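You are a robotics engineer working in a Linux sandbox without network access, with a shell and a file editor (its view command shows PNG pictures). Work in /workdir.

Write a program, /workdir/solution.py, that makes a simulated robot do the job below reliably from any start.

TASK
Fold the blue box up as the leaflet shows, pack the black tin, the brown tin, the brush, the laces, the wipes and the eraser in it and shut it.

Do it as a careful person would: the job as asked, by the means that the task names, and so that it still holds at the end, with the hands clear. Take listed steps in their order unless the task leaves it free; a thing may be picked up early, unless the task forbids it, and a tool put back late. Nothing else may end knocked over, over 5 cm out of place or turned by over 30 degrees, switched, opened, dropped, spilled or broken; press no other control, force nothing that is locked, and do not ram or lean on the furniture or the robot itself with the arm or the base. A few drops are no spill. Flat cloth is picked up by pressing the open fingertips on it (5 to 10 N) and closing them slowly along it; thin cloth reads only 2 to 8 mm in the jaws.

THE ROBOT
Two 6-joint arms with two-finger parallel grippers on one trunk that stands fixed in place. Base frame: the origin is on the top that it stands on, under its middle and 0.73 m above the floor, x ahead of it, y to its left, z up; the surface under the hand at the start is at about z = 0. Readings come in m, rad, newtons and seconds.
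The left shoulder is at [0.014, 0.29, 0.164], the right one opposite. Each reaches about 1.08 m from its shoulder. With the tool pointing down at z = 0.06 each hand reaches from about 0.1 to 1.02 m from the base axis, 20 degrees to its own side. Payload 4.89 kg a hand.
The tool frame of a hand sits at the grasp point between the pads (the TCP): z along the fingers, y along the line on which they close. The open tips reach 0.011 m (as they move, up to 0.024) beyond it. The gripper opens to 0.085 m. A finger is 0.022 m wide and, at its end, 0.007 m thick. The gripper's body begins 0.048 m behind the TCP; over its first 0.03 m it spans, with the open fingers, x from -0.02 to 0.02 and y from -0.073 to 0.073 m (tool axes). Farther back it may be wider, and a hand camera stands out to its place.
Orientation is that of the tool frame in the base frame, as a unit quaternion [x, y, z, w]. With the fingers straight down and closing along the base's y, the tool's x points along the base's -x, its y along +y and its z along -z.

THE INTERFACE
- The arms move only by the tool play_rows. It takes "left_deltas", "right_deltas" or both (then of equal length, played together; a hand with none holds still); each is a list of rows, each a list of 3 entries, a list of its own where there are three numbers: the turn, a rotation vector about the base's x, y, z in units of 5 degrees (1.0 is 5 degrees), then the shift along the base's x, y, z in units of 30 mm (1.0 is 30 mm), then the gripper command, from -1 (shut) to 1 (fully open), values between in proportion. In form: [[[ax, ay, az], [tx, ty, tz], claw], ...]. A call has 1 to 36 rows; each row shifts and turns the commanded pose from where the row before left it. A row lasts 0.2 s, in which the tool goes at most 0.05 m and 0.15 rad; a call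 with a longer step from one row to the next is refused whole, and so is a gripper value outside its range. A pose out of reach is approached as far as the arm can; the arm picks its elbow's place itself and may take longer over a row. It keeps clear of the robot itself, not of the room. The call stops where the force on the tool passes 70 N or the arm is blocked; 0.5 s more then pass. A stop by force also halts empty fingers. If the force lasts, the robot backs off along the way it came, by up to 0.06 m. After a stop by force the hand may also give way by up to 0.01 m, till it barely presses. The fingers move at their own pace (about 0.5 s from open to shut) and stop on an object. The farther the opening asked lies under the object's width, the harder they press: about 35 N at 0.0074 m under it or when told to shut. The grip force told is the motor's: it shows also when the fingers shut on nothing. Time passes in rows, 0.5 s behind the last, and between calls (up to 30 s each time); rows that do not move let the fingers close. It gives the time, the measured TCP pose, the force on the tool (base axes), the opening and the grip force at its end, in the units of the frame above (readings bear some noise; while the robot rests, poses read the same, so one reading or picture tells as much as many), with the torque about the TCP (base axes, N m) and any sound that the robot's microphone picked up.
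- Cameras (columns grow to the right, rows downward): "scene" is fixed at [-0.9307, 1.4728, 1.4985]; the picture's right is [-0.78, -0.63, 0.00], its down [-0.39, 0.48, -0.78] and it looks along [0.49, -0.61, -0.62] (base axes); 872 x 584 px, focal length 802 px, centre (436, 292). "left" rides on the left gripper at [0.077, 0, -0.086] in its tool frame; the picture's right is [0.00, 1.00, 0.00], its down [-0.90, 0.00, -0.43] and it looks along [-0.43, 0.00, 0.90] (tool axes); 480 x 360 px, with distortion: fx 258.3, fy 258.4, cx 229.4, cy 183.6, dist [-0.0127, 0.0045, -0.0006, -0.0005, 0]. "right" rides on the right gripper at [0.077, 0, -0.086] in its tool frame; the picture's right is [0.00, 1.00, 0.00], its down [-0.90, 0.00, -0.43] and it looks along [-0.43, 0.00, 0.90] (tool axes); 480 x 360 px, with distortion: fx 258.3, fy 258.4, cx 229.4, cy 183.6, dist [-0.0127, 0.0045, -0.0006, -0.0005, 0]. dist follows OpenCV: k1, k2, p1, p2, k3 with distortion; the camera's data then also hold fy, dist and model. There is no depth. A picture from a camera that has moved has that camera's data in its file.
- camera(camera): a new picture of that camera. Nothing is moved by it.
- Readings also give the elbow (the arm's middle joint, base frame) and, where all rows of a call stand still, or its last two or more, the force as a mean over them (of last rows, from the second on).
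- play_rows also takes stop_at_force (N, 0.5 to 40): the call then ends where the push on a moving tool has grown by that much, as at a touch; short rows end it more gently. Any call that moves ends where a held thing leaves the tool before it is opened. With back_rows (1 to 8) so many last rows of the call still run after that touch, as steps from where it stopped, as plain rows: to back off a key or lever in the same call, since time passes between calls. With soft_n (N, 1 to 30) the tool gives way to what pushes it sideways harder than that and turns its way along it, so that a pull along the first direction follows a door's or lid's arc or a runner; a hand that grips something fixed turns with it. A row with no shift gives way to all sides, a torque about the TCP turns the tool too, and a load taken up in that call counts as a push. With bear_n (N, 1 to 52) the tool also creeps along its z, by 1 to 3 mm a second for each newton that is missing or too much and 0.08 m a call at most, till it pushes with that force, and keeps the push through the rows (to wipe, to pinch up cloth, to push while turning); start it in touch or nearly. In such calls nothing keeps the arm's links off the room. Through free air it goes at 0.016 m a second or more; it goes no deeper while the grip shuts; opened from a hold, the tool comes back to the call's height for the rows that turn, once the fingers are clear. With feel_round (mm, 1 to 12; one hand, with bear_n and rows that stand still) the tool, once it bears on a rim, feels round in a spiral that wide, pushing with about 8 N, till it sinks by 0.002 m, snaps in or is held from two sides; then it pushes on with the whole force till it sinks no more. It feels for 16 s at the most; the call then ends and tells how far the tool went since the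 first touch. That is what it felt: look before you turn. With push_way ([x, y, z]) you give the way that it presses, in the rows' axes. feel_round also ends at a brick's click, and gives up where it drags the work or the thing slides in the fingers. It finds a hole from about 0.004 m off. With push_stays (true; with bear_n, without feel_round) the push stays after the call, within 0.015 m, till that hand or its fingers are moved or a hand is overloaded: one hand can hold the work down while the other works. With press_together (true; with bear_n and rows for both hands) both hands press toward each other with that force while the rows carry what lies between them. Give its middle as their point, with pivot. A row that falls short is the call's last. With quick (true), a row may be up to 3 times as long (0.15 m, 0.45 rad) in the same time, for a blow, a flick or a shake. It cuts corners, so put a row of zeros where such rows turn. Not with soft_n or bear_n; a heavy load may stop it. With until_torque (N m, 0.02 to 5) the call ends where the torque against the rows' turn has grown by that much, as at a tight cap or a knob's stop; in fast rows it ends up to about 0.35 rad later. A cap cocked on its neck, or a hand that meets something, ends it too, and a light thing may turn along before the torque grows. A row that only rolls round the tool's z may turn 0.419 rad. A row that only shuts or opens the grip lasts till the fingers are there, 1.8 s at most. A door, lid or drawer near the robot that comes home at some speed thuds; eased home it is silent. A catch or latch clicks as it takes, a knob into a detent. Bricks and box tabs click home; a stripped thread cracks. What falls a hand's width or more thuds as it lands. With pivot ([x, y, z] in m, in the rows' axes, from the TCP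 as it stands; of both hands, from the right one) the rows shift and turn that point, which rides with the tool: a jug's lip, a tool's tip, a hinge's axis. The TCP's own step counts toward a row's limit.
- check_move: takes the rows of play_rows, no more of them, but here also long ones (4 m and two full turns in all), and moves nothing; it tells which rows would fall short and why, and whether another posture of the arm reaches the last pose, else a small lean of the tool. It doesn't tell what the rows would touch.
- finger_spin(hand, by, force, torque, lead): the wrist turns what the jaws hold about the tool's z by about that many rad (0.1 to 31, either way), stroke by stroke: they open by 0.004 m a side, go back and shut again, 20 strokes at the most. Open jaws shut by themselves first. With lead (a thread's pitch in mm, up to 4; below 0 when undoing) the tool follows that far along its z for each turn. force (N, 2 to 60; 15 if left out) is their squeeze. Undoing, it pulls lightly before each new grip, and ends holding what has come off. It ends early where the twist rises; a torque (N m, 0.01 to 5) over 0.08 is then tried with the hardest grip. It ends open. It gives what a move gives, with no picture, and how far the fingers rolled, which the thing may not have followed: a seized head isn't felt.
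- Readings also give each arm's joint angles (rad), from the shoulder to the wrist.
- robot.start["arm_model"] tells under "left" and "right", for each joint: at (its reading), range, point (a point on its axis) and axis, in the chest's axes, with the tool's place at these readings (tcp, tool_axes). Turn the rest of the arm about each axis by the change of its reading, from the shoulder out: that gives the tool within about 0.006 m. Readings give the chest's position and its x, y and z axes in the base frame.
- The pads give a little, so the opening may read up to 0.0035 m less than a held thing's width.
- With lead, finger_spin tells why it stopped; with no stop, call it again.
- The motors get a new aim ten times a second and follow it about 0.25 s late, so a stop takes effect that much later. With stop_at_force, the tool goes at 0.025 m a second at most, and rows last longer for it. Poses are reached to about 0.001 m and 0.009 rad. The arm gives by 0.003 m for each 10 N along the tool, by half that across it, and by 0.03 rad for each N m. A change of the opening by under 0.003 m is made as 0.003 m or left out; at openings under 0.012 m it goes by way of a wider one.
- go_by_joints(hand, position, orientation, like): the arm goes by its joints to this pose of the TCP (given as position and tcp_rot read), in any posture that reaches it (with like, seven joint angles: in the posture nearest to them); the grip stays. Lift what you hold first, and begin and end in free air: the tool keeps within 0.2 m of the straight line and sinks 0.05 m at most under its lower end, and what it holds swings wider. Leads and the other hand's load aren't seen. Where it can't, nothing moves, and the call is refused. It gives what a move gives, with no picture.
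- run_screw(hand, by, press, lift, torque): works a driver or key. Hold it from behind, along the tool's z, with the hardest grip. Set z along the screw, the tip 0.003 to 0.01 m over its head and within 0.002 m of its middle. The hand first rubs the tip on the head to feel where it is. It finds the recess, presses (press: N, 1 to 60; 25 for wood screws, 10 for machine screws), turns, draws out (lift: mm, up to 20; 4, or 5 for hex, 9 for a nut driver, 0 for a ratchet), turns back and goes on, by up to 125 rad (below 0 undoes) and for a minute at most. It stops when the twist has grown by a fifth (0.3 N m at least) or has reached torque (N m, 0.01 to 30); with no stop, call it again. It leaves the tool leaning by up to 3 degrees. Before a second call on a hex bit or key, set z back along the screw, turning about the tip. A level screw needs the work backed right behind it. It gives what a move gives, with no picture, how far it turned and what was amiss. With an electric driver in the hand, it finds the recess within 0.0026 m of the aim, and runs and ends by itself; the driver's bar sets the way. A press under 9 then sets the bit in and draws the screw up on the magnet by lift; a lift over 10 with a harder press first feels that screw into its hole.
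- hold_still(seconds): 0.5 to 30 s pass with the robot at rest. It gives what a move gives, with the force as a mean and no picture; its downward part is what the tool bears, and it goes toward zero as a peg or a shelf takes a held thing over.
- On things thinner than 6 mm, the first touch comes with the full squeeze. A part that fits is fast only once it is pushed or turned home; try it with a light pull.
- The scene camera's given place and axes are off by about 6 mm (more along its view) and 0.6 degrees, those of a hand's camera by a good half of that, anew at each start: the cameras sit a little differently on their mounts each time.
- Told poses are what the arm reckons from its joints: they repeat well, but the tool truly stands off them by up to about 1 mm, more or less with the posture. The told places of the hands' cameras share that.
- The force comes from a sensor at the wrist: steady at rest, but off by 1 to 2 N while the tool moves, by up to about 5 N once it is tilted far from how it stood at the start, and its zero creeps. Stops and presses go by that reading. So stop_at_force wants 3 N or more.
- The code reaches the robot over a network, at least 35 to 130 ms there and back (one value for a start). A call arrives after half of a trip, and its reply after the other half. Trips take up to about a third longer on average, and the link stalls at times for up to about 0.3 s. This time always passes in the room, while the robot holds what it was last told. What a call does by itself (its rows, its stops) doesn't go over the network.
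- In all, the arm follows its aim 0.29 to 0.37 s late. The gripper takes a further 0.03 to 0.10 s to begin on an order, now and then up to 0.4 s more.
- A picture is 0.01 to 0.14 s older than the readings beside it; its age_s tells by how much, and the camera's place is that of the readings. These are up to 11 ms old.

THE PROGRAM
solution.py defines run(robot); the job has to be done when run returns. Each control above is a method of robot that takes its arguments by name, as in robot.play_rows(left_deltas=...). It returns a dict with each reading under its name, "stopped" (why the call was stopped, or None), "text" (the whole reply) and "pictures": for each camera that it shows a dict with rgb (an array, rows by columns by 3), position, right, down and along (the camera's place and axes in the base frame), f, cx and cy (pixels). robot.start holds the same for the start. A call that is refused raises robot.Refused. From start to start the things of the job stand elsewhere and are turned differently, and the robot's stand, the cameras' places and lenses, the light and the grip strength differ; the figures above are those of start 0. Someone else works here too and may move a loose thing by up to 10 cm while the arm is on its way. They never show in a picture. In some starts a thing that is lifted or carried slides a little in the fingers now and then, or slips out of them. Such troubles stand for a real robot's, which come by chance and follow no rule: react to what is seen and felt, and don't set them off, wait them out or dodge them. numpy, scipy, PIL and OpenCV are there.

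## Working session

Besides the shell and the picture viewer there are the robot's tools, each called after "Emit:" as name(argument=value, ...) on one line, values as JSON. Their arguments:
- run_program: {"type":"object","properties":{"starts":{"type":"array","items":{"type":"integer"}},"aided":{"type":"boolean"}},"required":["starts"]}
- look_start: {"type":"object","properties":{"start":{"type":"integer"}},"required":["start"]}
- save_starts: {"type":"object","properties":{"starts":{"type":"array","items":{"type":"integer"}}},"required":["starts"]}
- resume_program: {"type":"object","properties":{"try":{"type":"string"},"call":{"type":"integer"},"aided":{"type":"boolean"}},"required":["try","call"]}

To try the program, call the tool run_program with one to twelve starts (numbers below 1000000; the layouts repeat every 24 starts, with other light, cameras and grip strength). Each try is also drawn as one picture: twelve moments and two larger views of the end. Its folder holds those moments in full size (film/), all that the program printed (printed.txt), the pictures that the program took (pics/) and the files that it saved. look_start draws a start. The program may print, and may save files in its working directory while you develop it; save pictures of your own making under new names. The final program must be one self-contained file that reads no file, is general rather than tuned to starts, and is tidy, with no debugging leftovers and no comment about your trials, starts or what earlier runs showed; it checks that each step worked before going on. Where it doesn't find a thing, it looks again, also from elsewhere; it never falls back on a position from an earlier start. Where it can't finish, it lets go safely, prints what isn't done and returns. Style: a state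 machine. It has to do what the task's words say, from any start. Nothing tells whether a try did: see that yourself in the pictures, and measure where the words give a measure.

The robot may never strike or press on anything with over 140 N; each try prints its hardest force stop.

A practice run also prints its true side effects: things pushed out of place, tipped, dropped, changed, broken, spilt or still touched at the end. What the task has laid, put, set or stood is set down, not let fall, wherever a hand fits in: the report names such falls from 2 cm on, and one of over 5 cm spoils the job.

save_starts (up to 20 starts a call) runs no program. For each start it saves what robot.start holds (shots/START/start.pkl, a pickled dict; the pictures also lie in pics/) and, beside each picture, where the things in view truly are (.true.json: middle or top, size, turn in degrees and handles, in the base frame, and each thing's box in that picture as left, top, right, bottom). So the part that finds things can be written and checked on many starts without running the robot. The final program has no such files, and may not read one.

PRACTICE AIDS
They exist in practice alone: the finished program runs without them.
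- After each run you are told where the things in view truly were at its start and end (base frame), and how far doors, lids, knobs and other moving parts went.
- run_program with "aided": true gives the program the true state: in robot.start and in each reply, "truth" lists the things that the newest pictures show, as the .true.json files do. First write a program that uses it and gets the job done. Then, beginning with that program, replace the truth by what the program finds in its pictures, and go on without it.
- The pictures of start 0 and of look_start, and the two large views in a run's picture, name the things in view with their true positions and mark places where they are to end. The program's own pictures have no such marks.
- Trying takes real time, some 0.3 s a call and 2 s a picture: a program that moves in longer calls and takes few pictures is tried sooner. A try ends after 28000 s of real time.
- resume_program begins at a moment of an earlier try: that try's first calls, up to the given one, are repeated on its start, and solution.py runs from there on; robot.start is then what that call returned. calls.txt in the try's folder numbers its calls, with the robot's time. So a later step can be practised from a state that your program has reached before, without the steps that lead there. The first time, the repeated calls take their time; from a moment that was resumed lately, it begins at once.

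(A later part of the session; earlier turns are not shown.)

Emit:
run_program(starts=[12,24,38,30,43,26,33,41,44,46,47,39], aided=true)

```text
start 12: the program ran to its end; ended at 1378 s after 772 calls; force stops 0; side effects: none; picture: runs/073_start12/film.png
truly, at the start (base frame, m): blue box middle [0.153, 0.222, 0.002], turned 10.0 degrees; black tin middle [0.191, -0.249, 0.011], turned 104.0 degrees; blue box inside top [0.152, 0.224, 0.003], turned 10.0 degrees; brown tin middle [0.222, -0.036, 0.011], turned 23.0 degrees; brush middle [0.395, -0.119, 0.012], turned -66.0 degrees; laces middle [0.094, -0.055, 0.009], turned -126.0 degrees; wipes middle [0.321, -0.014, 0.01], turned -115.0 degrees; leaflet middle [0.573, 0.177, 0.133], turned -73.0 degrees; finished boot middle [0.637, -0.41, 0.045], turned -82.0 degrees; blue box right back ear middle [0.264, 0.356, 0.002], turned to 0.0 degrees (shut 90.0, open 0.0); blue box right lid wing middle [0.235, 0.465, 0.002], turned to 0.0 degrees (shut 90.0, open 0.0); blue box front wall middle [0.172, 0.111, 0.002], turned to -0.0 degrees (shut 90.0, open 0.0); blue box back wall middle [0.133, 0.334, 0.002], turned to -0.0 degrees (shut 90.0, open 0.0); blue box wall top middle [0.177, 0.081, 0.002], turned to -0.0 degrees (shut 90.0, open 0.0)
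truly, at the end (base frame, m): blue box wall top middle [0.217, -0.176, 0.055], turned to 88.1 degrees (shut 90.0, open 0.0); blue box front wall middle [0.217, -0.179, 0.028], turned to 89.5 degrees (shut 90.0, open 0.0); blue box inner wall middle [0.217, -0.172, 0.029], turned to 91.3 degrees (shut 90.0, open 0.0); blue box lid flap middle [0.217, -0.167, 0.03], turned to 86.4 degrees (shut 90.0, open 0.0); blue box lid middle [0.218, -0.085, 0.053], turned to 93.1 degrees (shut 90.0, open 0.0); blue box right lid wing middle [0.319, -0.089, 0.033], turned to 93.8 degrees (shut 90.0, open 0.0); blue box right side middle [0.325, -0.093, 0.028], turned to 89.5 degrees (shut 90.0, open 0.0); blue box left lid wing middle [0.117, -0.087, 0.033], turned to 92.9 degrees (shut 90.0, open 0.0); blue box left side middle [0.112, -0.091, 0.028], turned to 89.5 degrees (shut 90.0, open 0.0); blue box back wall middle [0.219, -0.004, 0.028], turned to 87.7 degrees (shut 90.0, open 0.0); leaflet middle [0.573, 0.177, 0.133], turned -73.0 degrees; finished boot middle [0.637, -0.41, 0.045], turned -82.0 degrees
truly, parts that move: blue box right back ear turns from 90 (shut) to 0 (open) degrees: 0 at the start, -1.7 to 145.6 on the way, 89.5 at the end; blue box right lid wing turns from 90 (shut) to 0 (open) degrees: 0 at the start, 0 to 158.9 on the way, 93.8 at the end; blue box front wall turns from 90 (shut) to 0 (open) degrees: -0 at the start, -0 to 90.5 on the way, 89.5 at the end; blue box back wall turns from 90 (shut) to 0 (open) degrees: -0 at the start, -0.3 to 87.9 on the way, 87.7 at the end; blue box wall top turns from 90 (shut) to 0 (open) degrees: -0 at the start, -2.6 to 95 on the way, 88.1 at the end; blue box right front ear turns from 90 (shut) to 0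 (open) degrees: -0 at the start, -1.7 to 143.9 on the way, 89.6 at the end; blue box right side turns from 90 (shut) to 0 (open) degrees: 0 at the start, 0 to 135.2 on the way, 89.5 at the end; blue box inner wall turns from 90 (shut) to 0 (open) degrees: -0 at the start, -0 to 127 on the way, 91.3 at the end
pack (brown tin): stopped in row 2 (right hand): the held thing left the tool; the commanded pose is now the measured one
pack (laces): stopped in row 17 (right hand): the held thing left the tool; the commanded pose is now the measured one
The box is folded, packed and shut.

start 24: the program ran to its end; ended at 1357 s after 738 calls; force stops 0; side effects: none; picture: runs/073_start24/film.png
truly, at the start (base frame, m): blue box middle [0.109, 0.234, 0.002], turned -3.0 degrees; black tin middle [0.142, -0.034, 0.011], turned 91.0 degrees; blue box inside top [0.109, 0.235, 0.003], turned -3.0 degrees; brown tin middle [0.181, -0.202, 0.011], turned 78.0 degrees; wipes middle [0.165, -0.287, 0.01], turned 71.0 degrees; leaflet middle [0.596, 0.155, 0.133], turned -93.0 degrees; finished boot middle [0.637, -0.36, 0.045], turned -82.0 degrees; leaflet middle [0.644, -0.78, 0.133], turned -90.0 degrees
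truly, at the end (base frame, m): blue box wall top middle [0.22, -0.178, 0.055], turned to 88.9 degrees (shut 90.0, open 0.0); blue box front wall middle [0.22, -0.181, 0.028], turned to 89.5 degrees (shut 90.0, open 0.0); blue box inner wall middle [0.22, -0.174, 0.029], turned to 90.3 degrees (shut 90.0, open 0.0); blue box lid flap middle [0.22, -0.169, 0.03], turned to 86.4 degrees (shut 90.0, open 0.0); blue box lid middle [0.22, -0.087, 0.053], turned to 93.3 degrees (shut 90.0, open 0.0); blue box right lid wing middle [0.321, -0.09, 0.033], turned to 93.8 degrees (shut 90.0, open 0.0); blue box right side middle [0.327, -0.094, 0.028], turned to 90.1 degrees (shut 90.0, open 0.0); blue box left lid wing middle [0.119, -0.09, 0.033], turned to 93.1 degrees (shut 90.0, open 0.0); blue box left side middle [0.113, -0.094, 0.028], turned to 89.5 degrees (shut 90.0, open 0.0); blue box back wall middle [0.22, -0.006, 0.028], turned to 87.7 degrees (shut 90.0, open 0.0); leaflet middle [0.596, 0.155, 0.133], turned -93.0 degrees; finished boot middle [0.637, -0.36, 0.045], turned -82.0 degrees
truly, parts that move: blue box right back ear turns from 90 (shut) to 0 (open) degrees: 0 at the start, -1 to 145.6 on the way, 89.5 at the end; blue box right side turns from 90 (shut) to 0 (open) degrees: 0 at the start, 0 to 134.8 on the way, 90.1 at the end; blue box right front ear turns from 90 (shut) to 0 (open) degrees: -0 at the start, -1.1 to 144.1 on the way, 89.6 at the end; blue box front wall turns from 90 (shut) to 0 (open) degrees: -0 at the start, -0.1 to 90.5 on the way, 89.5 at the end; blue box wall top turns from 90 (shut) to 0 (open) degrees: -0 at the start, -1.3 to 95 on the way, 88.9 at the end; blue box inner wall turns from 90 (shut) to 0 (open) degrees: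 -0 at the start, -0 to 125.6 on the way, 90.3 at the end; blue box left front ear turns from 90 (shut) to 0 (open) degrees: -0 at the start, -0.7 to 147.9 on the way, 89.6 at the end; blue box left side turns from 90 (shut) to 0 (open) degrees: 0 at the start, 0 to 134.6 on the way, 89.5 at the end
park (eraser): it is not in the fingers
The box is folded, packed and shut.

start 38: the program ran to its end; ended at 1635 s after 887 calls; force stops 0; side effects: none; picture: runs/073_start38/film.png
truly, at the start (base frame, m): blue box middle [0.1, 0.232, 0.002], turned -10.0 degrees; black tin middle [0.258, -0.093, 0.011], turned 9.0 degrees; brush middle [0.336, 0.052, 0.012], turned 106.0 degrees; wipes middle [0.171, -0.236, 0.01], turned 124.0 degrees; eraser middle [0.078, -0.243, 0.009], turned -144.0 degrees; finished boot middle [0.637, -0.36, 0.045], turned -82.0 degrees; leaflet middle [0.452, 0.366, 0.133], turned -86.0 degrees; blue box right back ear middle [0.25, 0.321, 0.002], turned to 0.0 degrees (shut 90.0, open 0.0); blue box right lid wing middle [0.258, 0.434, 0.002], turned to 0.0 degrees (shut 90.0, open 0.0)
truly, at the end (base frame, m): blue box wall top middle [0.22, -0.175, 0.055], turned to 88.3 degrees (shut 90.0, open 0.0); blue box front wall middle [0.22, -0.179, 0.028], turned to 89.5 degrees (shut 90.0, open 0.0); blue box lid flap middle [0.22, -0.167, 0.03], turned to 86.0 degrees (shut 90.0, open 0.0); leaflet middle [0.452, 0.366, 0.133], turned -86.0 degrees; blue box lid middle [0.219, -0.085, 0.053], turned to 93.3 degrees (shut 90.0, open 0.0); blue box right lid wing middle [0.32, -0.087, 0.033], turned to 93.6 degrees (shut 90.0, open 0.0); blue box right side middle [0.326, -0.091, 0.028], turned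 to 89.6 degrees (shut 90.0, open 0.0); blue box left lid wing middle [0.118, -0.088, 0.032], turned to 92.7 degrees (shut 90.0, open 0.0); blue box left side middle [0.113, -0.092, 0.028], turned to 89.5 degrees (shut 90.0, open 0.0); blue box back wall middle [0.219, -0.004, 0.028], turned to 87.7 degrees (shut 90.0, open 0.0); finished boot middle [0.637, -0.36, 0.045], turned -82.0 degrees
truly, parts that move: blue box right back ear turns from 90 (shut) to 0 (open) degrees: 0 at the start, -1.9 to 144.5 on the way, 89.5 at the end; blue box right lid wing turns from 90 (shut) to 0 (open) degrees: 0 at the start, 0 to 158.9 on the way, 93.6 at the end; blue box right side turns from 90 (shut) to 0 (open) degrees: 0 at the start, 0 to 135.3 on the way, 89.6 at the end; blue box right front ear turns from 90 (shut) to 0 (open) degrees: -0 at the start, -1.9 to 143.8 on the way, 89.6 at the end; blue box front wall turns from 90 (shut) to 0 (open) degrees: -0 at the start, -0.1 to 90.5 on the way, 89.5 at the end; blue box wall top turns from 90 (shut) to 0 (open) degrees: -0 at the start, -1.1 to 95 on the way, 88.3 at the end; blue box inner wall turns from 90 (shut) to 0 (open) degrees: -0 at the start, -0 to 127.1 on the way, 91.4 at the end; blue box left front ear turns from 90 (shut) to 0 (open) degrees: -0 at the start, -1.2 to 149.9 on the way, 89.6 at the end
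park (brown tin): stopped in row 7 (right hand): the held thing left the tool; the commanded pose is now the measured one
park (brush): it is not in the fingers
park (brush): something lies under it
pack (wipes): stopped in row 13 (right hand): the held thing left the tool; the commanded pose is now the measured one
The box is folded, packed and shut.

start 30: the program ran to its end; ended at 1428 s after 788 calls; force stops 0; side effects: none; picture: runs/073_start30/film.png
truly, at the start (base frame, m): blue box middle [0.156, 0.175, 0.002], turned -1.0 degrees; black tin middle [0.035, -0.136, 0.011], turned -90.0 degrees; brown tin middle [0.24, -0.32, 0.011], turned -28.0 degrees; brush middle [0.126, -0.299, 0.012], turned -20.0 degrees; laces middle [0.365, -0.105, 0.009], turned -35.0 degrees; wipes middle [0.175, -0.162, 0.01], turned -161.0 degrees; eraser middle [0.269, -0.21, 0.009], turned 75.0 degrees; finished boot middle [0.637, -0.46, 0.045], turned -82.0 degrees; leaflet middle [0.434, 0.273, 0.133], turned -85.0 degrees; blue box inner wall middle [0.152, 0.002, 0.002], turned to -0.0 degrees (shut 90.0, open 0.0); blue box wall top middle [0.153, 0.032, 0.002], turned to -0.0 degrees (shut 90.0, open 0.0); blue box front wall middle [0.153, 0.062, 0.002], turned to -0.0 degrees (shut 90.0, open 0.0)
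truly, at the end (base frame, m): blue box wall top middle [0.22, -0.176, 0.055], turned to 88.9 degrees (shut 90.0, open 0.0); blue box front wall middle [0.22, -0.179, 0.028], turned to 89.5 degrees (shut 90.0, open 0.0); blue box inner wall middle [0.22, -0.172, 0.029], turned to 90.7 degrees (shut 90.0, open 0.0); blue box lid flap middle [0.22, -0.167, 0.03], turned to 86.2 degrees (shut 90.0, open 0.0); leaflet middle [0.434, 0.273, 0.133], turned -85.0 degrees; blue box lid middle [0.22, -0.085, 0.053], turned to 93.2 degrees (shut 90.0, open 0.0); blue box right lid wing middle [0.321, -0.088, 0.033], turned to 93.2 degrees (shut 90.0, open 0.0); blue box right side middle [0.326, -0.092, 0.028], turned to 89.8 degrees (shut 90.0, open 0.0); blue box left lid wing middle [0.118, -0.088, 0.033], turned to 91.7 degrees (shut 90.0, open 0.0); blue box left side middle [0.113, -0.092, 0.028], turned to 89.5 degrees (shut 90.0, open 0.0); blue box back wall middle [0.22, -0.004, 0.028], turned to 87.7 degrees (shut 90.0, open 0.0); finished boot middle [0.637, -0.46, 0.045], turned -82.0 degrees
truly, parts that move: blue box inner wall turns from 90 (shut) to 0 (open) degrees: -0 at the start, -0 to 126.7 on the way, 90.7 at the end; blue box wall top turns from 90 (shut) to 0 (open) degrees: -0 at the start, -2.5 to 95 on the way, 88.9 at the end; blue box front wall turns from 90 (shut) to 0 (open) degrees: -0 at the start, -0.1 to 90.5 on the way, 89.5 at the end; blue box right side turns from 90 (shut) to 0 (open) degrees: 0 at the start, 0 to 134.6 on the way, 89.8 at the end; blue box right back ear turns from 90 (shut) to 0 (open) degrees: 0 at the start, -0.7 to 144.2 on the way, 89.5 at the end; blue box right front ear turns from 90 (shut) to 0 (open) degrees: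 -0 at the start, -0.7 to 147.6 on the way, 89.6 at the end; blue box left side turns from 90 (shut) to 0 (open) degrees: 0 at the start, 0 to 135 on the way, 89.5 at the end; blue box left front ear turns from 90 (shut) to 0 (open) degrees: -0 at the start, -1.3 to 149 on the way, 89.6 at the end
park (eraser): it is not in the fingers
park (brush): it is out of reach
The box is folded, packed and shut.

start 43: the program ran to its end; ended at 1402 s after 737 calls; force stops 0; side effects: none; picture: runs/073_start43/film.png
truly, at the start (base frame, m): blue box middle [0.071, 0.211, 0.002], turned 28.0 degrees; black tin middle [0.2, -0.03, 0.011], turned 47.0 degrees; blue box inside top [0.07, 0.213, 0.003], turned 28.0 degrees; brown tin middle [0.193, -0.137, 0.011], turned -76.0 degrees; wipes middle [0.094, -0.278, 0.01], turned -143.0 degrees; eraser middle [0.258, -0.117, 0.009], turned 87.0 degrees; leaflet middle [0.494, 0.213, 0.133], turned -95.0 degrees; leaflet middle [0.594, -0.83, 0.133], turned -90.0 degrees
truly, at the end (base frame, m): blue box wall top middle [0.22, -0.177, 0.055], turned to 86.9 degrees (shut 90.0, open 0.0); blue box front wall middle [0.22, -0.18, 0.028], turned to 89.5 degrees (shut 90.0, open 0.0); blue box lid flap middle [0.22, -0.169, 0.03], turned to 86.5 degrees (shut 90.0, open 0.0); blue box lid middle [0.221, -0.086, 0.053], turned to 93.2 degrees (shut 90.0, open 0.0); blue box right lid wing middle [0.322, -0.09, 0.033], turned to 92.5 degrees (shut 90.0, open 0.0); blue box right side middle [0.327, -0.094, 0.028], turned to 89.9 degrees (shut 90.0, open 0.0); leaflet middle [0.494, 0.213, 0.133], turned -95.0 degrees; blue box left lid wing middle [0.119, -0.089, 0.033], turned to 92.1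 degrees (shut 90.0, open 0.0); blue box left side middle [0.114, -0.093, 0.028], turned to 89.4 degrees (shut 90.0, open 0.0); blue box back wall middle [0.221, -0.006, 0.028], turned to 87.7 degrees (shut 90.0, open 0.0); finished boot middle [0.587, -0.41, 0.045], turned -82.0 degrees
truly, parts that move: blue box right front ear turns from 90 (shut) to 0 (open) degrees: -0 at the start, -0.2 to 143 on the way, 89.6 at the end; blue box inner wall turns from 90 (shut) to 0 (open) degrees: -0 at the start, -0 to 125.6 on the way, 92.3 at the end; blue box front wall turns from 90 (shut) to 0 (open) degrees: -0 at the start, -0.1 to 90.5 on the way, 89.5 at the end; blue box wall top turns from 90 (shut) to 0 (open) degrees: -0 at the start, -2.6 to 93.4 on the way, 86.9 at the end; blue box right side turns from 90 (shut) to 0 (open) degrees: 0 at the start, 0 to 134.3 on the way, 89.9 at the end; blue box left front ear turns from 90 (shut) to 0 (open) degrees: -0 at the start, -0.1 to 148.1 on the way, 89.6 at the end; blue box left side turns from 90 (shut) to 0 (open) degrees: 0 at the start, 0 to 133.1 on the way, 89.4 at the end; blue box back wall turns from 90 (shut) to 0 (open) degrees: -0 at the start, -0.3 to 87.7 on the way, 87.7 at the end
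The box is folded, packed and shut.

start 26: the program ran to its end; ended at 1336 s after 715 calls; force stops 0; side effects: none; picture: runs/073_start26/film.png
truly, at the start (base frame, m): black tin middle [0.187, -0.179, 0.011], turned -166.0 degrees; brown tin middle [0.232, -0.334, 0.011], turned -106.0 degrees; brush middle [0.049, -0.154, 0.012], turned 82.0 degrees; laces middle [0.123, -0.073, 0.009], turned -4.0 degrees; wipes middle [0.337, -0.199, 0.01], turned 3.0 degrees; eraser middle [0.298, -0.104, 0.009], turned 123.0 degrees; finished boot middle [0.637, -0.46, 0.045], turned -82.0 degrees; leaflet middle [0.447, 0.245, 0.133], turned -89.0 degrees; blue box right side middle [0.314, 0.171, 0.002], turned to 0.0 degrees (shut 90.0, open 0.0)
truly, at the end (base frame, m): blue box middle [0.22, -0.089, 0.002], turned -1.0 degrees; black tin middle [0.157, -0.059, 0.014], turned -167.0 degrees; blue box inside top [0.22, -0.087, 0.003], turned -1.0 degrees; brown tin middle [0.26, -0.128, 0.014], turned -47.0 degrees; brush middle [0.182, -0.122, 0.015], turned -1.0 degrees; laces middle [0.258, -0.053, 0.012], turned 89.0 degrees; wipes middle [0.214, -0.05, 0.013], turned 89.0 degrees; eraser middle [0.296, -0.062, 0.012], turned -91.0 degrees; blue box lid flap middle [0.225, 0.203, 0.09], turned to 57.2 degrees (shut 90.0, open 0.0); blue box wall top middle [0.219, -0.173, 0.055], turned to 85.0 degrees (shut 90.0, open 0.0); blue box front wall middle [0.219, -0.176, 0.028], turned to 89.5 degrees (shut 90.0, open 0.0); blue box inner wall middle [0.219, -0.169, 0.029], turned to 94.2 degrees (shut 90.0, open 0.0); leaflet middle [0.447, 0.245, 0.133], turned -89.0 degrees; blue box right side middle [0.327, -0.091, 0.028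], turned to 89.1 degrees (shut 90.0, open 0.0); blue box right lid wing middle [0.324, 0.119, 0.056], turned to 94.3 degrees (shut 90.0, open 0.0); blue box lid middle [0.224, 0.125, 0.035], turned to 22.1 degrees (shut 90.0, open 0.0)
truly, parts that move: blue box right side turns from 90 (shut) to 0 (open) degrees: 0 at the start, 0 to 134.6 on the way, 89.1 at the end; blue box right back ear turns from 90 (shut) to 0 (open) degrees: 0 at the start, -0.7 to 143.2 on the way, 79.9 at the end; blue box right front ear turns from 90 (shut) to 0 (open) degrees: -0 at the start, -0.7 to 145.8 on the way, 89.6 at the end; blue box inner wall turns from 90 (shut) to 0 (open) degrees: -0 at the start, -0 to 127.1 on the way, 94.2 at the end; blue box wall top turns from 90 (shut) to 0 (open) degrees: -0 at the start, -2.7 to 93 on the way, 85 at the end; blue box front wall turns from 90 (shut) to 0 (open) degrees: -0 at the start, -0.2 to 90.7 on the way, 89.5 at the end; blue box left side turns from 90 (shut) to 0 (open) degrees: 0 at the start, 0 to 134.1 on the way, 89.3 at the end; blue box left front ear turns from 90 (shut) to 0 (open) degrees: -0 at the start, -0.2 to 149.5 on the way, 89.6 at the end
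The box is folded, packed and shut.

start 33: the program ran to its end; ended at 1326 s after 766 calls; force stops 0; side effects: none; picture: runs/073_start33/film.png
truly, at the start (base frame, m): blue box middle [0.104, 0.196, 0.002], turned -17.0 degrees; black tin middle [0.115, -0.241, 0.011], turned -121.0 degrees; brush middle [0.162, -0.128, 0.012], turned 14.0 degrees; wipes middle [0.36, -0.056, 0.01], turned -73.0 degrees; eraser middle [0.255, -0.207, 0.009], turned 85.0 degrees; leaflet middle [0.502, 0.264, 0.133], turned -92.0 degrees; finished boot middle [0.637, -0.36, 0.045], turned -82.0 degrees; blue box right side middle [0.231, 0.158, 0.002], turned to 0.0 degrees (shut 90.0, open 0.0); leaflet middle [0.644, -0.78, 0.133], turned -90.0 degrees; blue box right back ear middle [0.263, 0.266, 0.002], turned to 0.0 degrees (shut 90.0, open 0.0)
truly, at the end (base frame, m): blue box wall top middle [0.219, -0.175, 0.055], turned to 88.0 degrees (shut 90.0, open 0.0); blue box front wall middle [0.219, -0.179, 0.028], turned to 89.5 degrees (shut 90.0, open 0.0); blue box inner wall middle [0.219, -0.172, 0.029], turned to 91.5 degrees (shut 90.0, open 0.0); blue box lid flap middle [0.219, -0.167, 0.029], turned to 86.2 degrees (shut 90.0, open 0.0); blue box lid middle [0.218, -0.085, 0.053], turned to 93.3 degrees (shut 90.0, open 0.0); blue box right lid wing middle [0.319, -0.087, 0.032], turned to 94.1 degrees (shut 90.0, open 0.0); blue box right side middle [0.325, -0.091, 0.028], turned to 89.6 degrees (shut 90.0, open 0.0); leaflet middle [0.502, 0.264, 0.133], turned -92.0 degrees; blue box left lid wing middle [0.118, -0.088, 0.032], turned to 93.2 degrees (shut 90.0, open 0.0); blue box left side middle [0.112, -0.092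, 0.028], turned to 89.5 degrees (shut 90.0, open 0.0); blue box back wall middle [0.218, -0.004, 0.028], turned to 87.7 degrees (shut 90.0, open 0.0); finished boot middle [0.637, -0.36, 0.045], turned -82.0 degrees
truly, parts that move: blue box right side turns from 90 (shut) to 0 (open) degrees: 0 at the start, 0 to 135.7 on the way, 89.6 at the end; blue box right back ear turns from 90 (shut) to 0 (open) degrees: 0 at the start, -2.6 to 146.4 on the way, 89.5 at the end; blue box right front ear turns from 90 (shut) to 0 (open) degrees: -0 at the start, -2.6 to 143.3 on the way, 89.6 at the end; blue box front wall turns from 90 (shut) to 0 (open) degrees: -0 at the start, -0 to 90.5 on the way, 89.5 at the end; blue box wall top turns from 90 (shut) to 0 (open) degrees: -0 at the start, -0 to 94.9 on the way, 88 at the end; blue box inner wall turns from 90 (shut) to 0 (open) degrees: -0 at the start, -0 to 125.9 on the way, 91.5 at the end; blue box back wall turns from 90 (shut) to 0 (open) degrees: -0 at the start, -0.4 to 87.8 on the way, 87.7 at the end; blue box left side turns from 90 (shut) to 0 (open) degrees: 0 at the start, 0 to 135.1 on the way, 89.5 at the end
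park (eraser): stopped in row 2 (right hand): the held thing left the tool; the commanded pose is now the measured one
pack (black tin): it is not in the fingers
The box is folded, packed and shut.

start 41: the program ran to its end; ended at 1233 s after 680 calls; force stops 0; side effects: none; picture: runs/073_start41/film.png
truly, at the start (base frame, m): blue box middle [0.169, 0.181, 0.002], turned 12.0 degrees; black tin middle [0.013, -0.116, 0.011], turned -105.0 degrees; blue box inside top [0.168, 0.183, 0.003], turned 12.0 degrees; brown tin middle [0.187, -0.377, 0.011], turned -171.0 degrees; brush middle [0.122, -0.193, 0.012], turned 174.0 degrees; laces middle [0.146, -0.29, 0.009], turned 12.0 degrees; wipes middle [0.295, -0.131, 0.01], turned 137.0 degrees; eraser middle [0.418, -0.186, 0.009], turned -140.0 degrees; leaflet middle [0.56, 0.1, 0.133], turned -84.0 degrees; blue box right front ear middle [0.323, 0.1, 0.002], turned to -0.0 degrees (shut 90.0, open 0.0); leaflet middle [0.644, -0.88, 0.133], turned -90.0 degrees; blue box inner wall middle [0.206, 0.013, 0.002], turned to -0.0 degrees (shut 90.0, open 0.0); blue box wall top middle [0.199, 0.041, 0.002], turned to -0.0 degrees (shut 90.0, open 0.0); blue box front wall middle [0.193, 0.071, 0.002], turned to -0.0 degrees (shut 90.0, open 0.0); blue box right side middle [0.299, 0.21, 0.002], turned to 0.0 degrees (shut 90.0, open 0.0)
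truly, at the end (base frame, m): blue box wall top middle [0.22, -0.179, 0.055], turned to 88.3 degrees (shut 90.0, open 0.0); blue box front wall middle [0.22, -0.182, 0.028], turned to 89.5 degrees (shut 90.0, open 0.0); blue box inner wall middle [0.22, -0.175, 0.029], turned to 90.9 degrees (shut 90.0, open 0.0); blue box lid flap middle [0.22, -0.17, 0.03], turned to 86.6 degrees (shut 90.0, open 0.0); blue box lid middle [0.22, -0.088, 0.053], turned to 93.1 degrees (shut 90.0, open 0.0); blue box right lid wing middle [0.322, -0.091, 0.033], turned to 92.2 degrees (shut 90.0, open 0.0); blue box right side middle [0.327, -0.095, 0.028], turned to 89.4 degrees (shut 90.0, open 0.0); blue box left lid wing middle [0.119, -0.091, 0.033], turned to 91.6 degrees (shut 90.0, open 0.0); blue box left side middle [0.114, -0.095, 0.028], turned to 89.4 degrees (shut 90.0, open 0.0); blue box back wall middle [0.22, -0.007, 0.028], turned to 87.6 degrees (shut 90.0, open 0.0); leaflet middle [0.56, 0.1, 0.133], turned -84.0 degrees; finished boot middle [0.637, -0.46, 0.045], turned -82.0 degrees
truly, parts that move: blue box right front ear turns from 90 (shut) to 0 (open) degrees: -0 at the start, -0.5 to 144.3 on the way, 89.6 at the end; blue box inner wall turns from 90 (shut) to 0 (open) degrees: -0 at the start, -0.3 to 126 on the way, 90.9 at the end; blue box wall top turns from 90 (shut) to 0 (open) degrees: -0 at the start, -0 to 93.9 on the way, 88.3 at the end; blue box front wall turns from 90 (shut) to 0 (open) degrees: -0 at the start, -0 to 90.5 on the way, 89.5 at the end; blue box right side turns from 90 (shut) to 0 (open) degrees: 0 at the start, 0 to 134.4 on the way, 89.4 at the end; blue box right back ear turns from 90 (shut) to 0 (open) degrees: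 0 at the start, -0.4 to 145.7 on the way, 89.5 at the end; blue box left side turns from 90 (shut) to 0 (open) degrees: 0 at the start, 0 to 132.9 on the way, 89.4 at the end; blue box left front ear turns from 90 (shut) to 0 (open) degrees: -0 at the start, -0 to 147.2 on the way, 89.6 at the end
The box is folded, packed and shut.

start 44: the program ran to its end; ended at 1531 s after 824 calls; force stops 0; side effects: none; picture: runs/073_start44/film.png
truly, at the start (base frame, m): blue box middle [0.158, 0.235, 0.002], turned -23.0 degrees; black tin middle [0.098, -0.074, 0.011], turned -69.0 degrees; blue box inside top [0.159, 0.237, 0.003], turned -23.0 degrees; brown tin middle [0.34, 0.024, 0.011], turned 71.0 degrees; brush middle [0.107, -0.168, 0.012], turned -9.0 degrees; laces middle [0.251, -0.213, 0.009], turned 42.0 degrees; wipes middle [0.242, -0.06, 0.01], turned 115.0 degrees; eraser middle [0.337, -0.181, 0.009], turned -146.0 degrees; leaflet middle [0.549, 0.205, 0.133], turned -103.0 degrees; finished boot middle [0.637, -0.41, 0.045], turned -82.0 degrees; blue box right back ear middle [0.324, 0.287, 0.002], turned to 0.0 degrees (shut 90.0, open 0.0); blue box right side middle [0.281, 0.184, 0.002], turned to 0.0 degrees (shut 90.0, open 0.0); blue box right lid wing middle [0.359, 0.395, 0.002], turned to 0.0 degrees (shut 90.0, open 0.0)
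truly, at the end (base frame, m): blue box wall top middle [0.219, -0.175, 0.055], turned to 88.3 degrees (shut 90.0, open 0.0); blue box front wall middle [0.219, -0.179, 0.028], turned to 89.5 degrees (shut 90.0, open 0.0); blue box inner wall middle [0.219, -0.172, 0.029], turned to 91.2 degrees (shut 90.0, open 0.0); blue box lid flap middle [0.219, -0.167, 0.03], turned to 86.2 degrees (shut 90.0, open 0.0); blue box lid middle [0.219, -0.085, 0.053], turned to 93.2 degrees (shut 90.0, open 0.0); blue box right lid wing middle [0.32, -0.088, 0.033], turned to 93.1 degrees (shut 90.0, open 0.0); blue box right side middle [0.326, -0.092, 0.028], turned to 89.5 degrees (shut 90.0, open 0.0); blue box left lid wing middle [0.118, -0.088, 0.033], turned to 92.6 degrees (shut 90.0, open 0.0); blue box left side middle [0.112, -0.092, 0.028], turned to 89.4 degrees (shut 90.0, open 0.0); leaflet middle [0.549, 0.205, 0.133], turned -103.0 degrees; blue box back wall middle [0.219, -0.004, 0.028], turned to 87.7 degrees (shut 90.0, open 0.0); finished boot middle [0.637, -0.41, 0.045], turned -82.0 degrees
truly, parts that move: blue box right back ear turns from 90 (shut) to 0 (open) degrees: 0 at the start, -2.1 to 145.9 on the way, 89.5 at the end; blue box right side turns from 90 (shut) to 0 (open) degrees: 0 at the start, 0 to 135.5 on the way, 89.5 at the end; blue box right lid wing turns from 90 (shut) to 0 (open) degrees: 0 at the start, 0 to 158.8 on the way, 93.1 at the end; blue box right front ear turns from 90 (shut) to 0 (open) degrees: -0 at the start, -2.1 to 144.3 on the way, 89.6 at the end; blue box front wall turns from 90 (shut) to 0 (open) degrees: -0 at the start, -0.1 to 90.6 on the way, 89.5 at the end; blue box wall top turns from 90 (shut) to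 0 (open) degrees: -0 at the start, -2.6 to 94.9 on the way, 88.3 at the end; blue box inner wall turns from 90 (shut) to 0 (open) degrees: -0 at the start, -0 to 126.9 on the way, 91.2 at the end; blue box left front ear turns from 90 (shut) to 0 (open) degrees: -0 at the start, -0.6 to 149.3 on the way, 89.6 at the end
park (brush): it is not in the fingers
park (eraser): stopped in row 2 (right hand): the held thing left the tool; the commanded pose is now the measured one
The box is folded, packed and shut.

start 46: the program ran to its end; ended at 1328 s after 706 calls; force stops 0; side effects: none; picture: runs/073_start46/film.png
truly, at the start (base frame, m): blue box middle [0.15, 0.198, 0.002], turned -13.0 degrees; black tin middle [0.171, -0.301, 0.011], turned -102.0 degrees; brown tin middle [0.127, -0.057, 0.011], turned 111.0 degrees; brush middle [0.005, -0.164, 0.012], turned 25.0 degrees; laces middle [0.145, -0.215, 0.009], turned -161.0 degrees; wipes middle [0.293, -0.066, 0.01], turned 71.0 degrees; eraser middle [0.277, -0.241, 0.009], turned 50.0 degrees; finished boot middle [0.637, -0.46, 0.045], turned -82.0 degrees; leaflet middle [0.458, 0.163, 0.133], turned -91.0 degrees; blue box right side middle [0.28, 0.169, 0.002], turned to 0.0 degrees (shut 90.0, open 0.0); blue box right front ear middle [0.255, 0.059, 0.002], turned to -0.0 degrees (shut 90.0, open 0.0)
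truly, at the end (base frame, m): blue box middle [0.22, -0.091, 0.002], turned 0.0 degrees; blue box wall top middle [0.22, -0.174, 0.055], turned to 88.4 degrees (shut 90.0, open 0.0); blue box front wall middle [0.22, -0.178, 0.028], turned to 89.5 degrees (shut 90.0, open 0.0); blue box lid flap middle [0.22, -0.166, 0.03], turned to 86.4 degrees (shut 90.0, open 0.0); blue box lid middle [0.22, -0.084, 0.053], turned to 93.2 degrees (shut 90.0, open 0.0); blue box right lid wing middle [0.322, -0.088, 0.033], turned to 92.5 degrees (shut 90.0, open 0.0); blue box right side middle [0.327, -0.092, 0.028], turned to 89.4 degrees (shut 90.0, open 0.0); leaflet middle [0.458, 0.163, 0.133], turned -91.0 degrees; blue box left lid wing middle [0.119, -0.086, 0.033], turned to 92.6 degrees (shut 90.0, open 0.0); blue box left side middle [0.114, -0.09, 0.028], turned to 89.5 degrees (shut 90.0, open 0.0); blue box back wall middle [0.221, -0.003, 0.028], turned to 87.7 degrees (shut 90.0, open 0.0); finished boot middle [0.637, -0.46, 0.045], turned -82.0 degrees
truly, parts that move: blue box right side turns from 90 (shut) to 0 (open) degrees: 0 at the start, 0 to 134.3 on the way, 89.4 at the end; blue box right front ear turns from 90 (shut) to 0 (open) degrees: -0 at the start, -0.3 to 143.8 on the way, 89.6 at the end; blue box right back ear turns from 90 (shut) to 0 (open) degrees: 0 at the start, -0.3 to 143.8 on the way, 89.5 at the end; blue box inner wall turns from 90 (shut) to 0 (open) degrees: -0 at the start, -0 to 125.9 on the way, 91 at the end; blue box wall top turns from 90 (shut) to 0 (open) degrees: -0 at the start, -2.5 to 94.9 on the way, 88.4 at the end; blue box front wall turns from 90 (shut) to 0 (open) degrees: -0 at the start, -0 to 90.6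 on the way, 89.5 at the end; blue box left side turns from 90 (shut) to 0 (open) degrees: 0 at the start, 0 to 134.9 on the way, 89.5 at the end; blue box left front ear turns from 90 (shut) to 0 (open) degrees: -0 at the start, -1.2 to 147.6 on the way, 89.6 at the end
park (wipes): stopped in row 9 (right hand): the held thing left the tool; the commanded pose is now the measured one
The box is folded, packed and shut.

start 47: the program ran to its end; ended at 1375 s after 753 calls; force stops 0; side effects: none; picture: runs/073_start47/film.png
truly, at the start (base frame, m): blue box middle [0.089, 0.232, 0.002], turned -6.0 degrees; brown tin middle [0.015, -0.203, 0.011], turned -10.0 degrees; brush middle [0.247, -0.113, 0.012], turned -159.0 degrees; laces middle [0.335, -0.039, 0.009], turned -176.0 degrees; wipes middle [0.453, -0.095, 0.01], turned -171.0 degrees; eraser middle [0.295, -0.228, 0.009], turned -76.0 degrees; leaflet middle [0.548, 0.172, 0.133], turned -90.0 degrees; finished boot middle [0.637, -0.36, 0.045], turned -82.0 degrees
truly, at the end (base frame, m): blue box middle [0.219, -0.092, 0.002], turned 0.0 degrees; blue box wall top middle [0.219, -0.175, 0.055], turned to 89.2 degrees (shut 90.0, open 0.0); blue box front wall middle [0.219, -0.178, 0.028], turned to 89.5 degrees (shut 90.0, open 0.0); blue box lid flap middle [0.219, -0.167, 0.029], turned to 86.2 degrees (shut 90.0, open 0.0); blue box lid middle [0.219, -0.084, 0.053], turned to 93.3 degrees (shut 90.0, open 0.0); blue box right lid wing middle [0.32, -0.087, 0.032], turned to 93.0 degrees (shut 90.0, open 0.0); blue box right side middle [0.326, -0.091, 0.028], turned to 89.7 degrees (shut 90.0, open 0.0); blue box left lid wing middle [0.118, -0.088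, 0.032], turned to 93.1 degrees (shut 90.0, open 0.0); blue box left side middle [0.112, -0.092, 0.028], turned to 89.5 degrees (shut 90.0, open 0.0); blue box back wall middle [0.219, -0.004, 0.028], turned to 87.7 degrees (shut 90.0, open 0.0); leaflet middle [0.548, 0.172, 0.133], turned -90.0 degrees; finished boot middle [0.637, -0.36, 0.045], turned -82.0 degrees
truly, parts that move: blue box right side turns from 90 (shut) to 0 (open) degrees: 0 at the start, 0 to 135.5 on the way, 89.7 at the end; blue box right back ear turns from 90 (shut) to 0 (open) degrees: 0 at the start, -2.3 to 144.6 on the way, 89.5 at the end; blue box right front ear turns from 90 (shut) to 0 (open) degrees: -0 at the start, -2.3 to 144 on the way, 89.6 at the end; blue box front wall turns from 90 (shut) to 0 (open) degrees: -0 at the start, -0 to 91.1 on the way, 89.5 at the end; blue box wall top turns from 90 (shut) to 0 (open) degrees: -0 at the start, -2.5 to 95 on the way, 89.2 at the end; blue box inner wall turns from 90 (shut) to 0 (open) degrees: -0 at the start, -0 to 127.1 on the way, 90.2 at the end; blue box left front ear turns from 90 (shut) to 0 (open) degrees: -0 at the start, -1.6 to 149.8 on the way, 89.6 at the end; blue box back wall turns from 90 (shut) to 0 (open) degrees: -0 at the start, -0.3 to 87.8 on the way, 87.7 at the end
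pack (brush): it is not in the fingers
pack (eraser): stopped in row 4 (right hand): the held thing left the tool; the commanded pose is now the measured one
The box is folded, packed and shut.

start 39: the program ran to its end; ended at 1541 s after 833 calls; force stops 0; side effects: none; picture: runs/073_start39/film.png
truly, at the start (base frame, m): blue box middle [0.206, 0.27, 0.002], turned -4.0 degrees; black tin middle [0.289, -0.062, 0.011], turned 68.0 degrees; brush middle [0.026, -0.238, 0.012], turned 141.0 degrees; laces middle [0.059, -0.136, 0.009], turned -98.0 degrees; wipes middle [0.241, -0.169, 0.01], turned -127.0 degrees; eraser middle [0.111, -0.022, 0.009], turned -143.0 degrees; leaflet middle [0.467, 0.27, 0.133], turned -90.0 degrees; finished boot middle [0.637, -0.36, 0.045], turned -82.0 degrees; blue box right back ear middle [0.347, 0.373, 0.002], turned to 0.0 degrees (shut 90.0, open 0.0); blue box right side middle [0.339, 0.26, 0.002], turned to 0.0 degrees (shut 90.0, open 0.0); blue box right lid wing middle [0.345, 0.485, 0.002], turned to 0.0 degrees (shut 90.0, open 0.0)
truly, at the end (base frame, m): blue box wall top middle [0.219, -0.176, 0.055], turned to 85.6 degrees (shut 90.0, open 0.0); blue box front wall middle [0.219, -0.179, 0.028], turned to 89.5 degrees (shut 90.0, open 0.0); blue box inner wall middle [0.219, -0.172, 0.029], turned to 93.6 degrees (shut 90.0, open 0.0); blue box lid flap middle [0.219, -0.167, 0.03], turned to 86.4 degrees (shut 90.0, open 0.0); leaflet middle [0.467, 0.27, 0.133], turned -90.0 degrees; blue box lid middle [0.219, -0.085, 0.053], turned to 93.3 degrees (shut 90.0, open 0.0); blue box right lid wing middle [0.32, -0.089, 0.033], turned to 92.6 degrees (shut 90.0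, open 0.0); blue box right side middle [0.326, -0.093, 0.028], turned to 89.4 degrees (shut 90.0, open 0.0); blue box left lid wing middle [0.118, -0.088, 0.033], turned to 93.8 degrees (shut 90.0, open 0.0); blue box left side middle [0.112, -0.092, 0.028], turned to 89.4 degrees (shut 90.0, open 0.0); blue box back wall middle [0.219, -0.005, 0.028], turned to 87.7 degrees (shut 90.0, open 0.0); finished boot middle [0.637, -0.36, 0.045], turned -82.0 degrees
truly, parts that move: blue box right back ear turns from 90 (shut) to 0 (open) degrees: 0 at the start, -0.1 to 142.8 on the way, 89.5 at the end; blue box right side turns from 90 (shut) to 0 (open) degrees: 0 at the start, 0 to 133.3 on the way, 89.4 at the end; blue box right lid wing turns from 90 (shut) to 0 (open) degrees: 0 at the start, 0 to 157.5 on the way, 92.6 at the end; blue box front wall turns from 90 (shut) to 0 (open) degrees: -0 at the start, -0.1 to 90.7 on the way, 89.5 at the end; blue box wall top turns from 90 (shut) to 0 (open) degrees: -0 at the start, -2.6 to 92.4 on the way, 85.6 at the end; blue box right front ear turns from 90 (shut) to 0 (open) degrees: -0 at the start, -0.3 to 144.9 on the way, 89.6 at the end; blue box left front ear turns from 90 (shut) to 0 (open) degrees: -0 at the start, -1.4 to 150.2 on the way, 89.6 at the end; blue box inner wall turns from 90 (shut) to 0 (open) degrees: -0 at the start, -0 to 127 on the way, 93.6 at the end
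park (black tin): it is not in the fingers
park (brown tin): it is out of reach
The box is folded, packed and shut.
```

View /workdir/runs/073_start26/film.png

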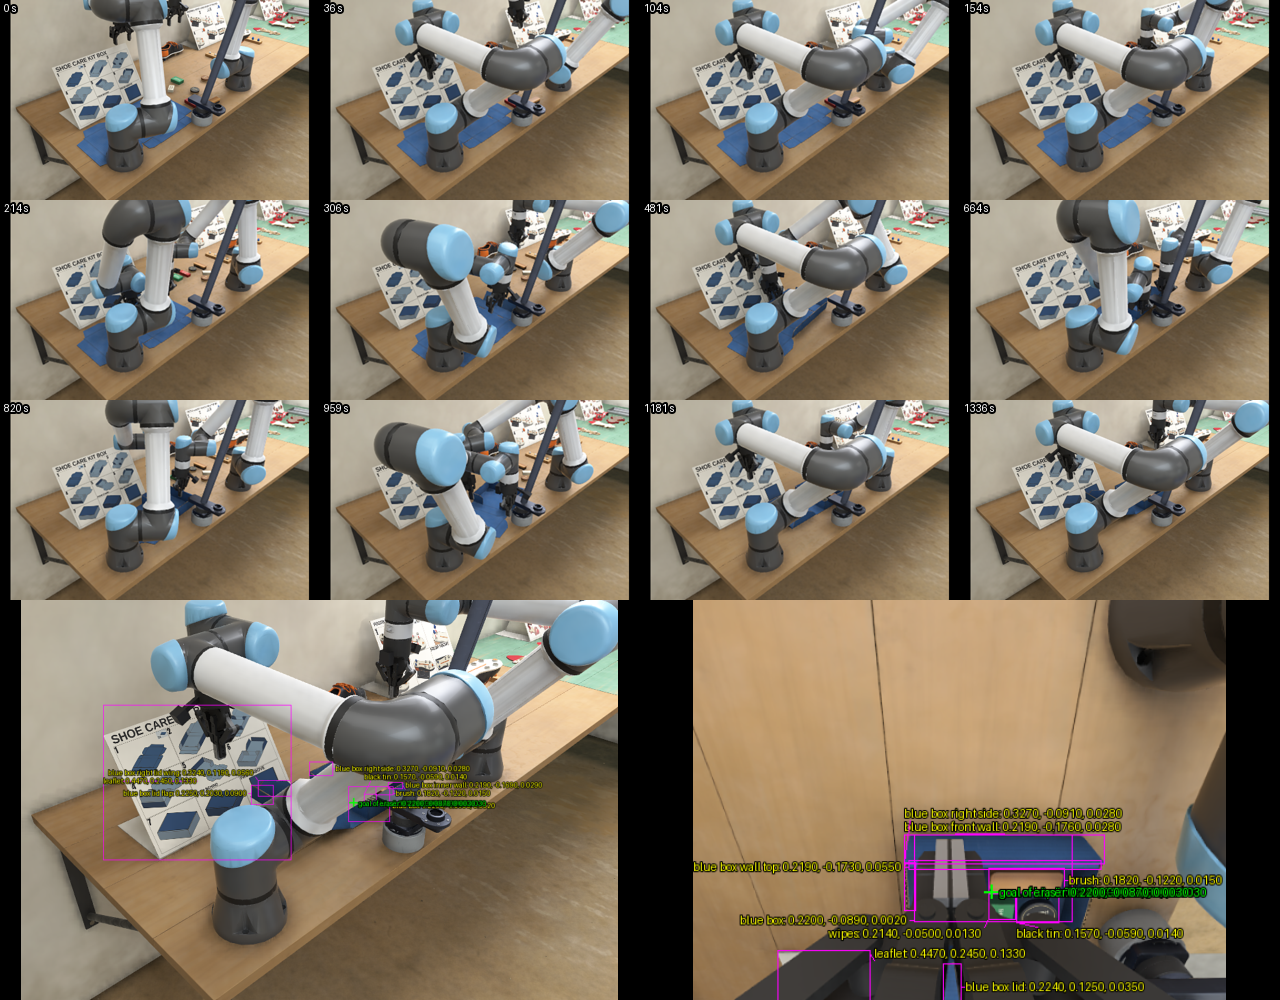

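```bash
cd /workdir && grep -n -A70 "fold lid" runs/073_start26/trace.txt | cut -c1-230
```

```text
545:[673 t1246] fold lid
546-   675 travel 18 A(222 214 100.0 y-1 l0 w70) d(-0.2 -0.1 -0.2) F(-0 0 -0) w70.6 
547-   677 travel 6 B(258 -173 100.0 y-1 l0 w30) d(0.3 0.4 -0.3) F(1 -1 -0) w29.6 
548-    glance apart 0.6
549-   680 pinch 1 B(258 -173 75.0 y-1 l0 w30) d(-0.3 -0.4 -0.1) F(0 -2 0) w29.6 
550-   681 pinch 3 B(258 -173 35.0 y-1 l0 w30) d(0.9 -0.6 0.1) F(0 -1 0) w29.6 
551-   682 pinch 3 B(258 -173 34.6 y-1 l0 w7) d(0.8 -0.8 0.0) F(-0 -2 -0) w9.7 IW:90 
552-   683 pinch 1 A(222 214 66.5 y-1 l0 w70) d(0.3 0.3 -0.2) F(-1 0 -1) w70.6 
553-   684 pinch 3 A(222 214 26.5 y-1 l0 w70) d(0.3 -0.1 0.1) F(-0 -0 -1) w70.6 
554-   685 pinch 3 A(222 214 18.9 y-1 l0 w0) d(0.6 -0.3 1.1) F(1 -2 1) w2.7 WT:90 FLAP:89 
555-   686 shut_lid 16 A(220 37 230.7 y-1 l40 w0) d(0.5 0.8 -0.2) F(1 -0 -3) w2.7 RS:89 FW:90 LID:63 FLAP:40 box 220 -84 16 
556-   687 shut_lid  
557-   688 shut_lid 6 A(221 134 174.4 y-1 l40 w0) d(0.7 0.0 0.2) F(2 -3 -3) w2.7 IW:93 WT:87 LID:38 FLAP:75 box 220 -87 7 
558-   689 shut_lid 3 A(221 129 180.3 y-1 l40 w70) d(0.6 0.2 0.4) F(1 -2 -0) w70.6 FW:90 LID:23 FLAP:58 box 221 -89 2 
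559-   690 shut_lid 13 A(222 235 75.0 y-1 l6 w0) d(0.1 -0.1 0.8) F(-0 0 -1) w0.0 
560-   691 shut_lid 16 A(220 -1 202.5 y-1 l6 w0) d(0.6 0.3 0.4) F(0 0 -1) w0.0 RBE:80 
561-   692 shut_lid 8 A(219 -76 183.7 y-1 l24 w0) d(0.3 0.6 0.2) F(-1 1 -2) w0.0 
562-   693 shut_lid 3 B(258 -173 35.0 y-1 l0 w30) d(0.9 -0.5 0.2) F(-1 -1 1) w30.0 IW:94 WT:85 
563-   694 shut_lid 14 B(217 -215 85.0 y89 l8 w0) d(0.4 -0.1 0.3) F(0 -1 0) w0.0 
564-   695 shut_lid 8 A(218 -142 107.0 y-1 l33 w0) d(0.6 0.5 0.2) F(-2 2 -2) w0.0 
565-   696 shut_lid 16 A(219 -68 76.3 y-1 l33 w75) d(1.0 0.6 0.2) F(-2 2 -2) w74.9 BW:1 
566-   697 shut_lid 16 B(218 -163 60.0 y89 l8 w0) d(-0.3 -0.4 -0.0) F(0 -2 0) w0.0 
567-   698 shut_lid 9 A(219 -68 62.3 y-1 l33 w75) d(1.2 0.3 0.1) F(-2 2 -2) w74.9 B(218 -168 60.0 y89 l8 w0) d(-0.1 -0.5 -0.2) F(-0 -1 0) w0.0 
568-   699 shut_lid 8 B(218 -200 110.0 y89 l8 w0) d(-0.3 -0.1 -0.0) F(-0 -2 -0) w0.0 
569-   700 shut_lid 3 B(218 -134 85.0 y89 l8 w0) d(-0.2 0.1 0.1) F(-0 -2 1) w0.0 
570-   701 shut_lid 10 B(218 -134 56.0 y89 l8 w0) d(0.1 0.1 -0.1) F(0 -1 0) w0.0 
571-   702 shut_lid  
572-   703 shut_lid 2 A(219 -24 129.4 y-1 l33 w75) d(0.1 0.4 -0.0) F(-2 2 -2) w74.9 B(218 -134 130.0 y89 l8 w0) d(-0.6 -0.5 0.2) F(-0 -2 -0) w0.0 
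573-   705 travel 8 B(280 -290 200.0 y90 l0 w0) d(-0.2 -0.6 0.3) F(-0 -1 0) w0.0 
574-   707 travel 22 A(219 -21 208.4 y-91 l10 w0) d(0.7 0.3 0.1) F(0 0 -1) w0.0 
575-   710 travel 12 A(270 310 240.0 y-90 l0 w0) d(0.4 0.3 0.0) F(-1 0 -1) w0.0 
576-   712 travel 9 B(219 -69 208.4 y89 l10 w0) d(0.2 0.5 -0.5) F(-1 -2 -0) w0.0 
577-    look 220,-88,-1.0 err(-0.1 0.8 0.0) | -1.0 0 BW:1.4 FW:89.5 IW:94.2 LBE:88.3 LFE:89.6 LW:93.5 LS:89.3 LID:22.1 FLAP:57.2 RBE:79.9 RFE:89.6 RW:94.3 RS:89.1 WT:85
578-    angle lid 88.0
579-[713 t1332] leave lid
580-   715 travel 9 B(280 -290 200.0 y90 l0 w0) d(0.1 -0.0 -0.1) F(-0 -2 0) w0.0 
581-The box is folded, packed and shut.
```

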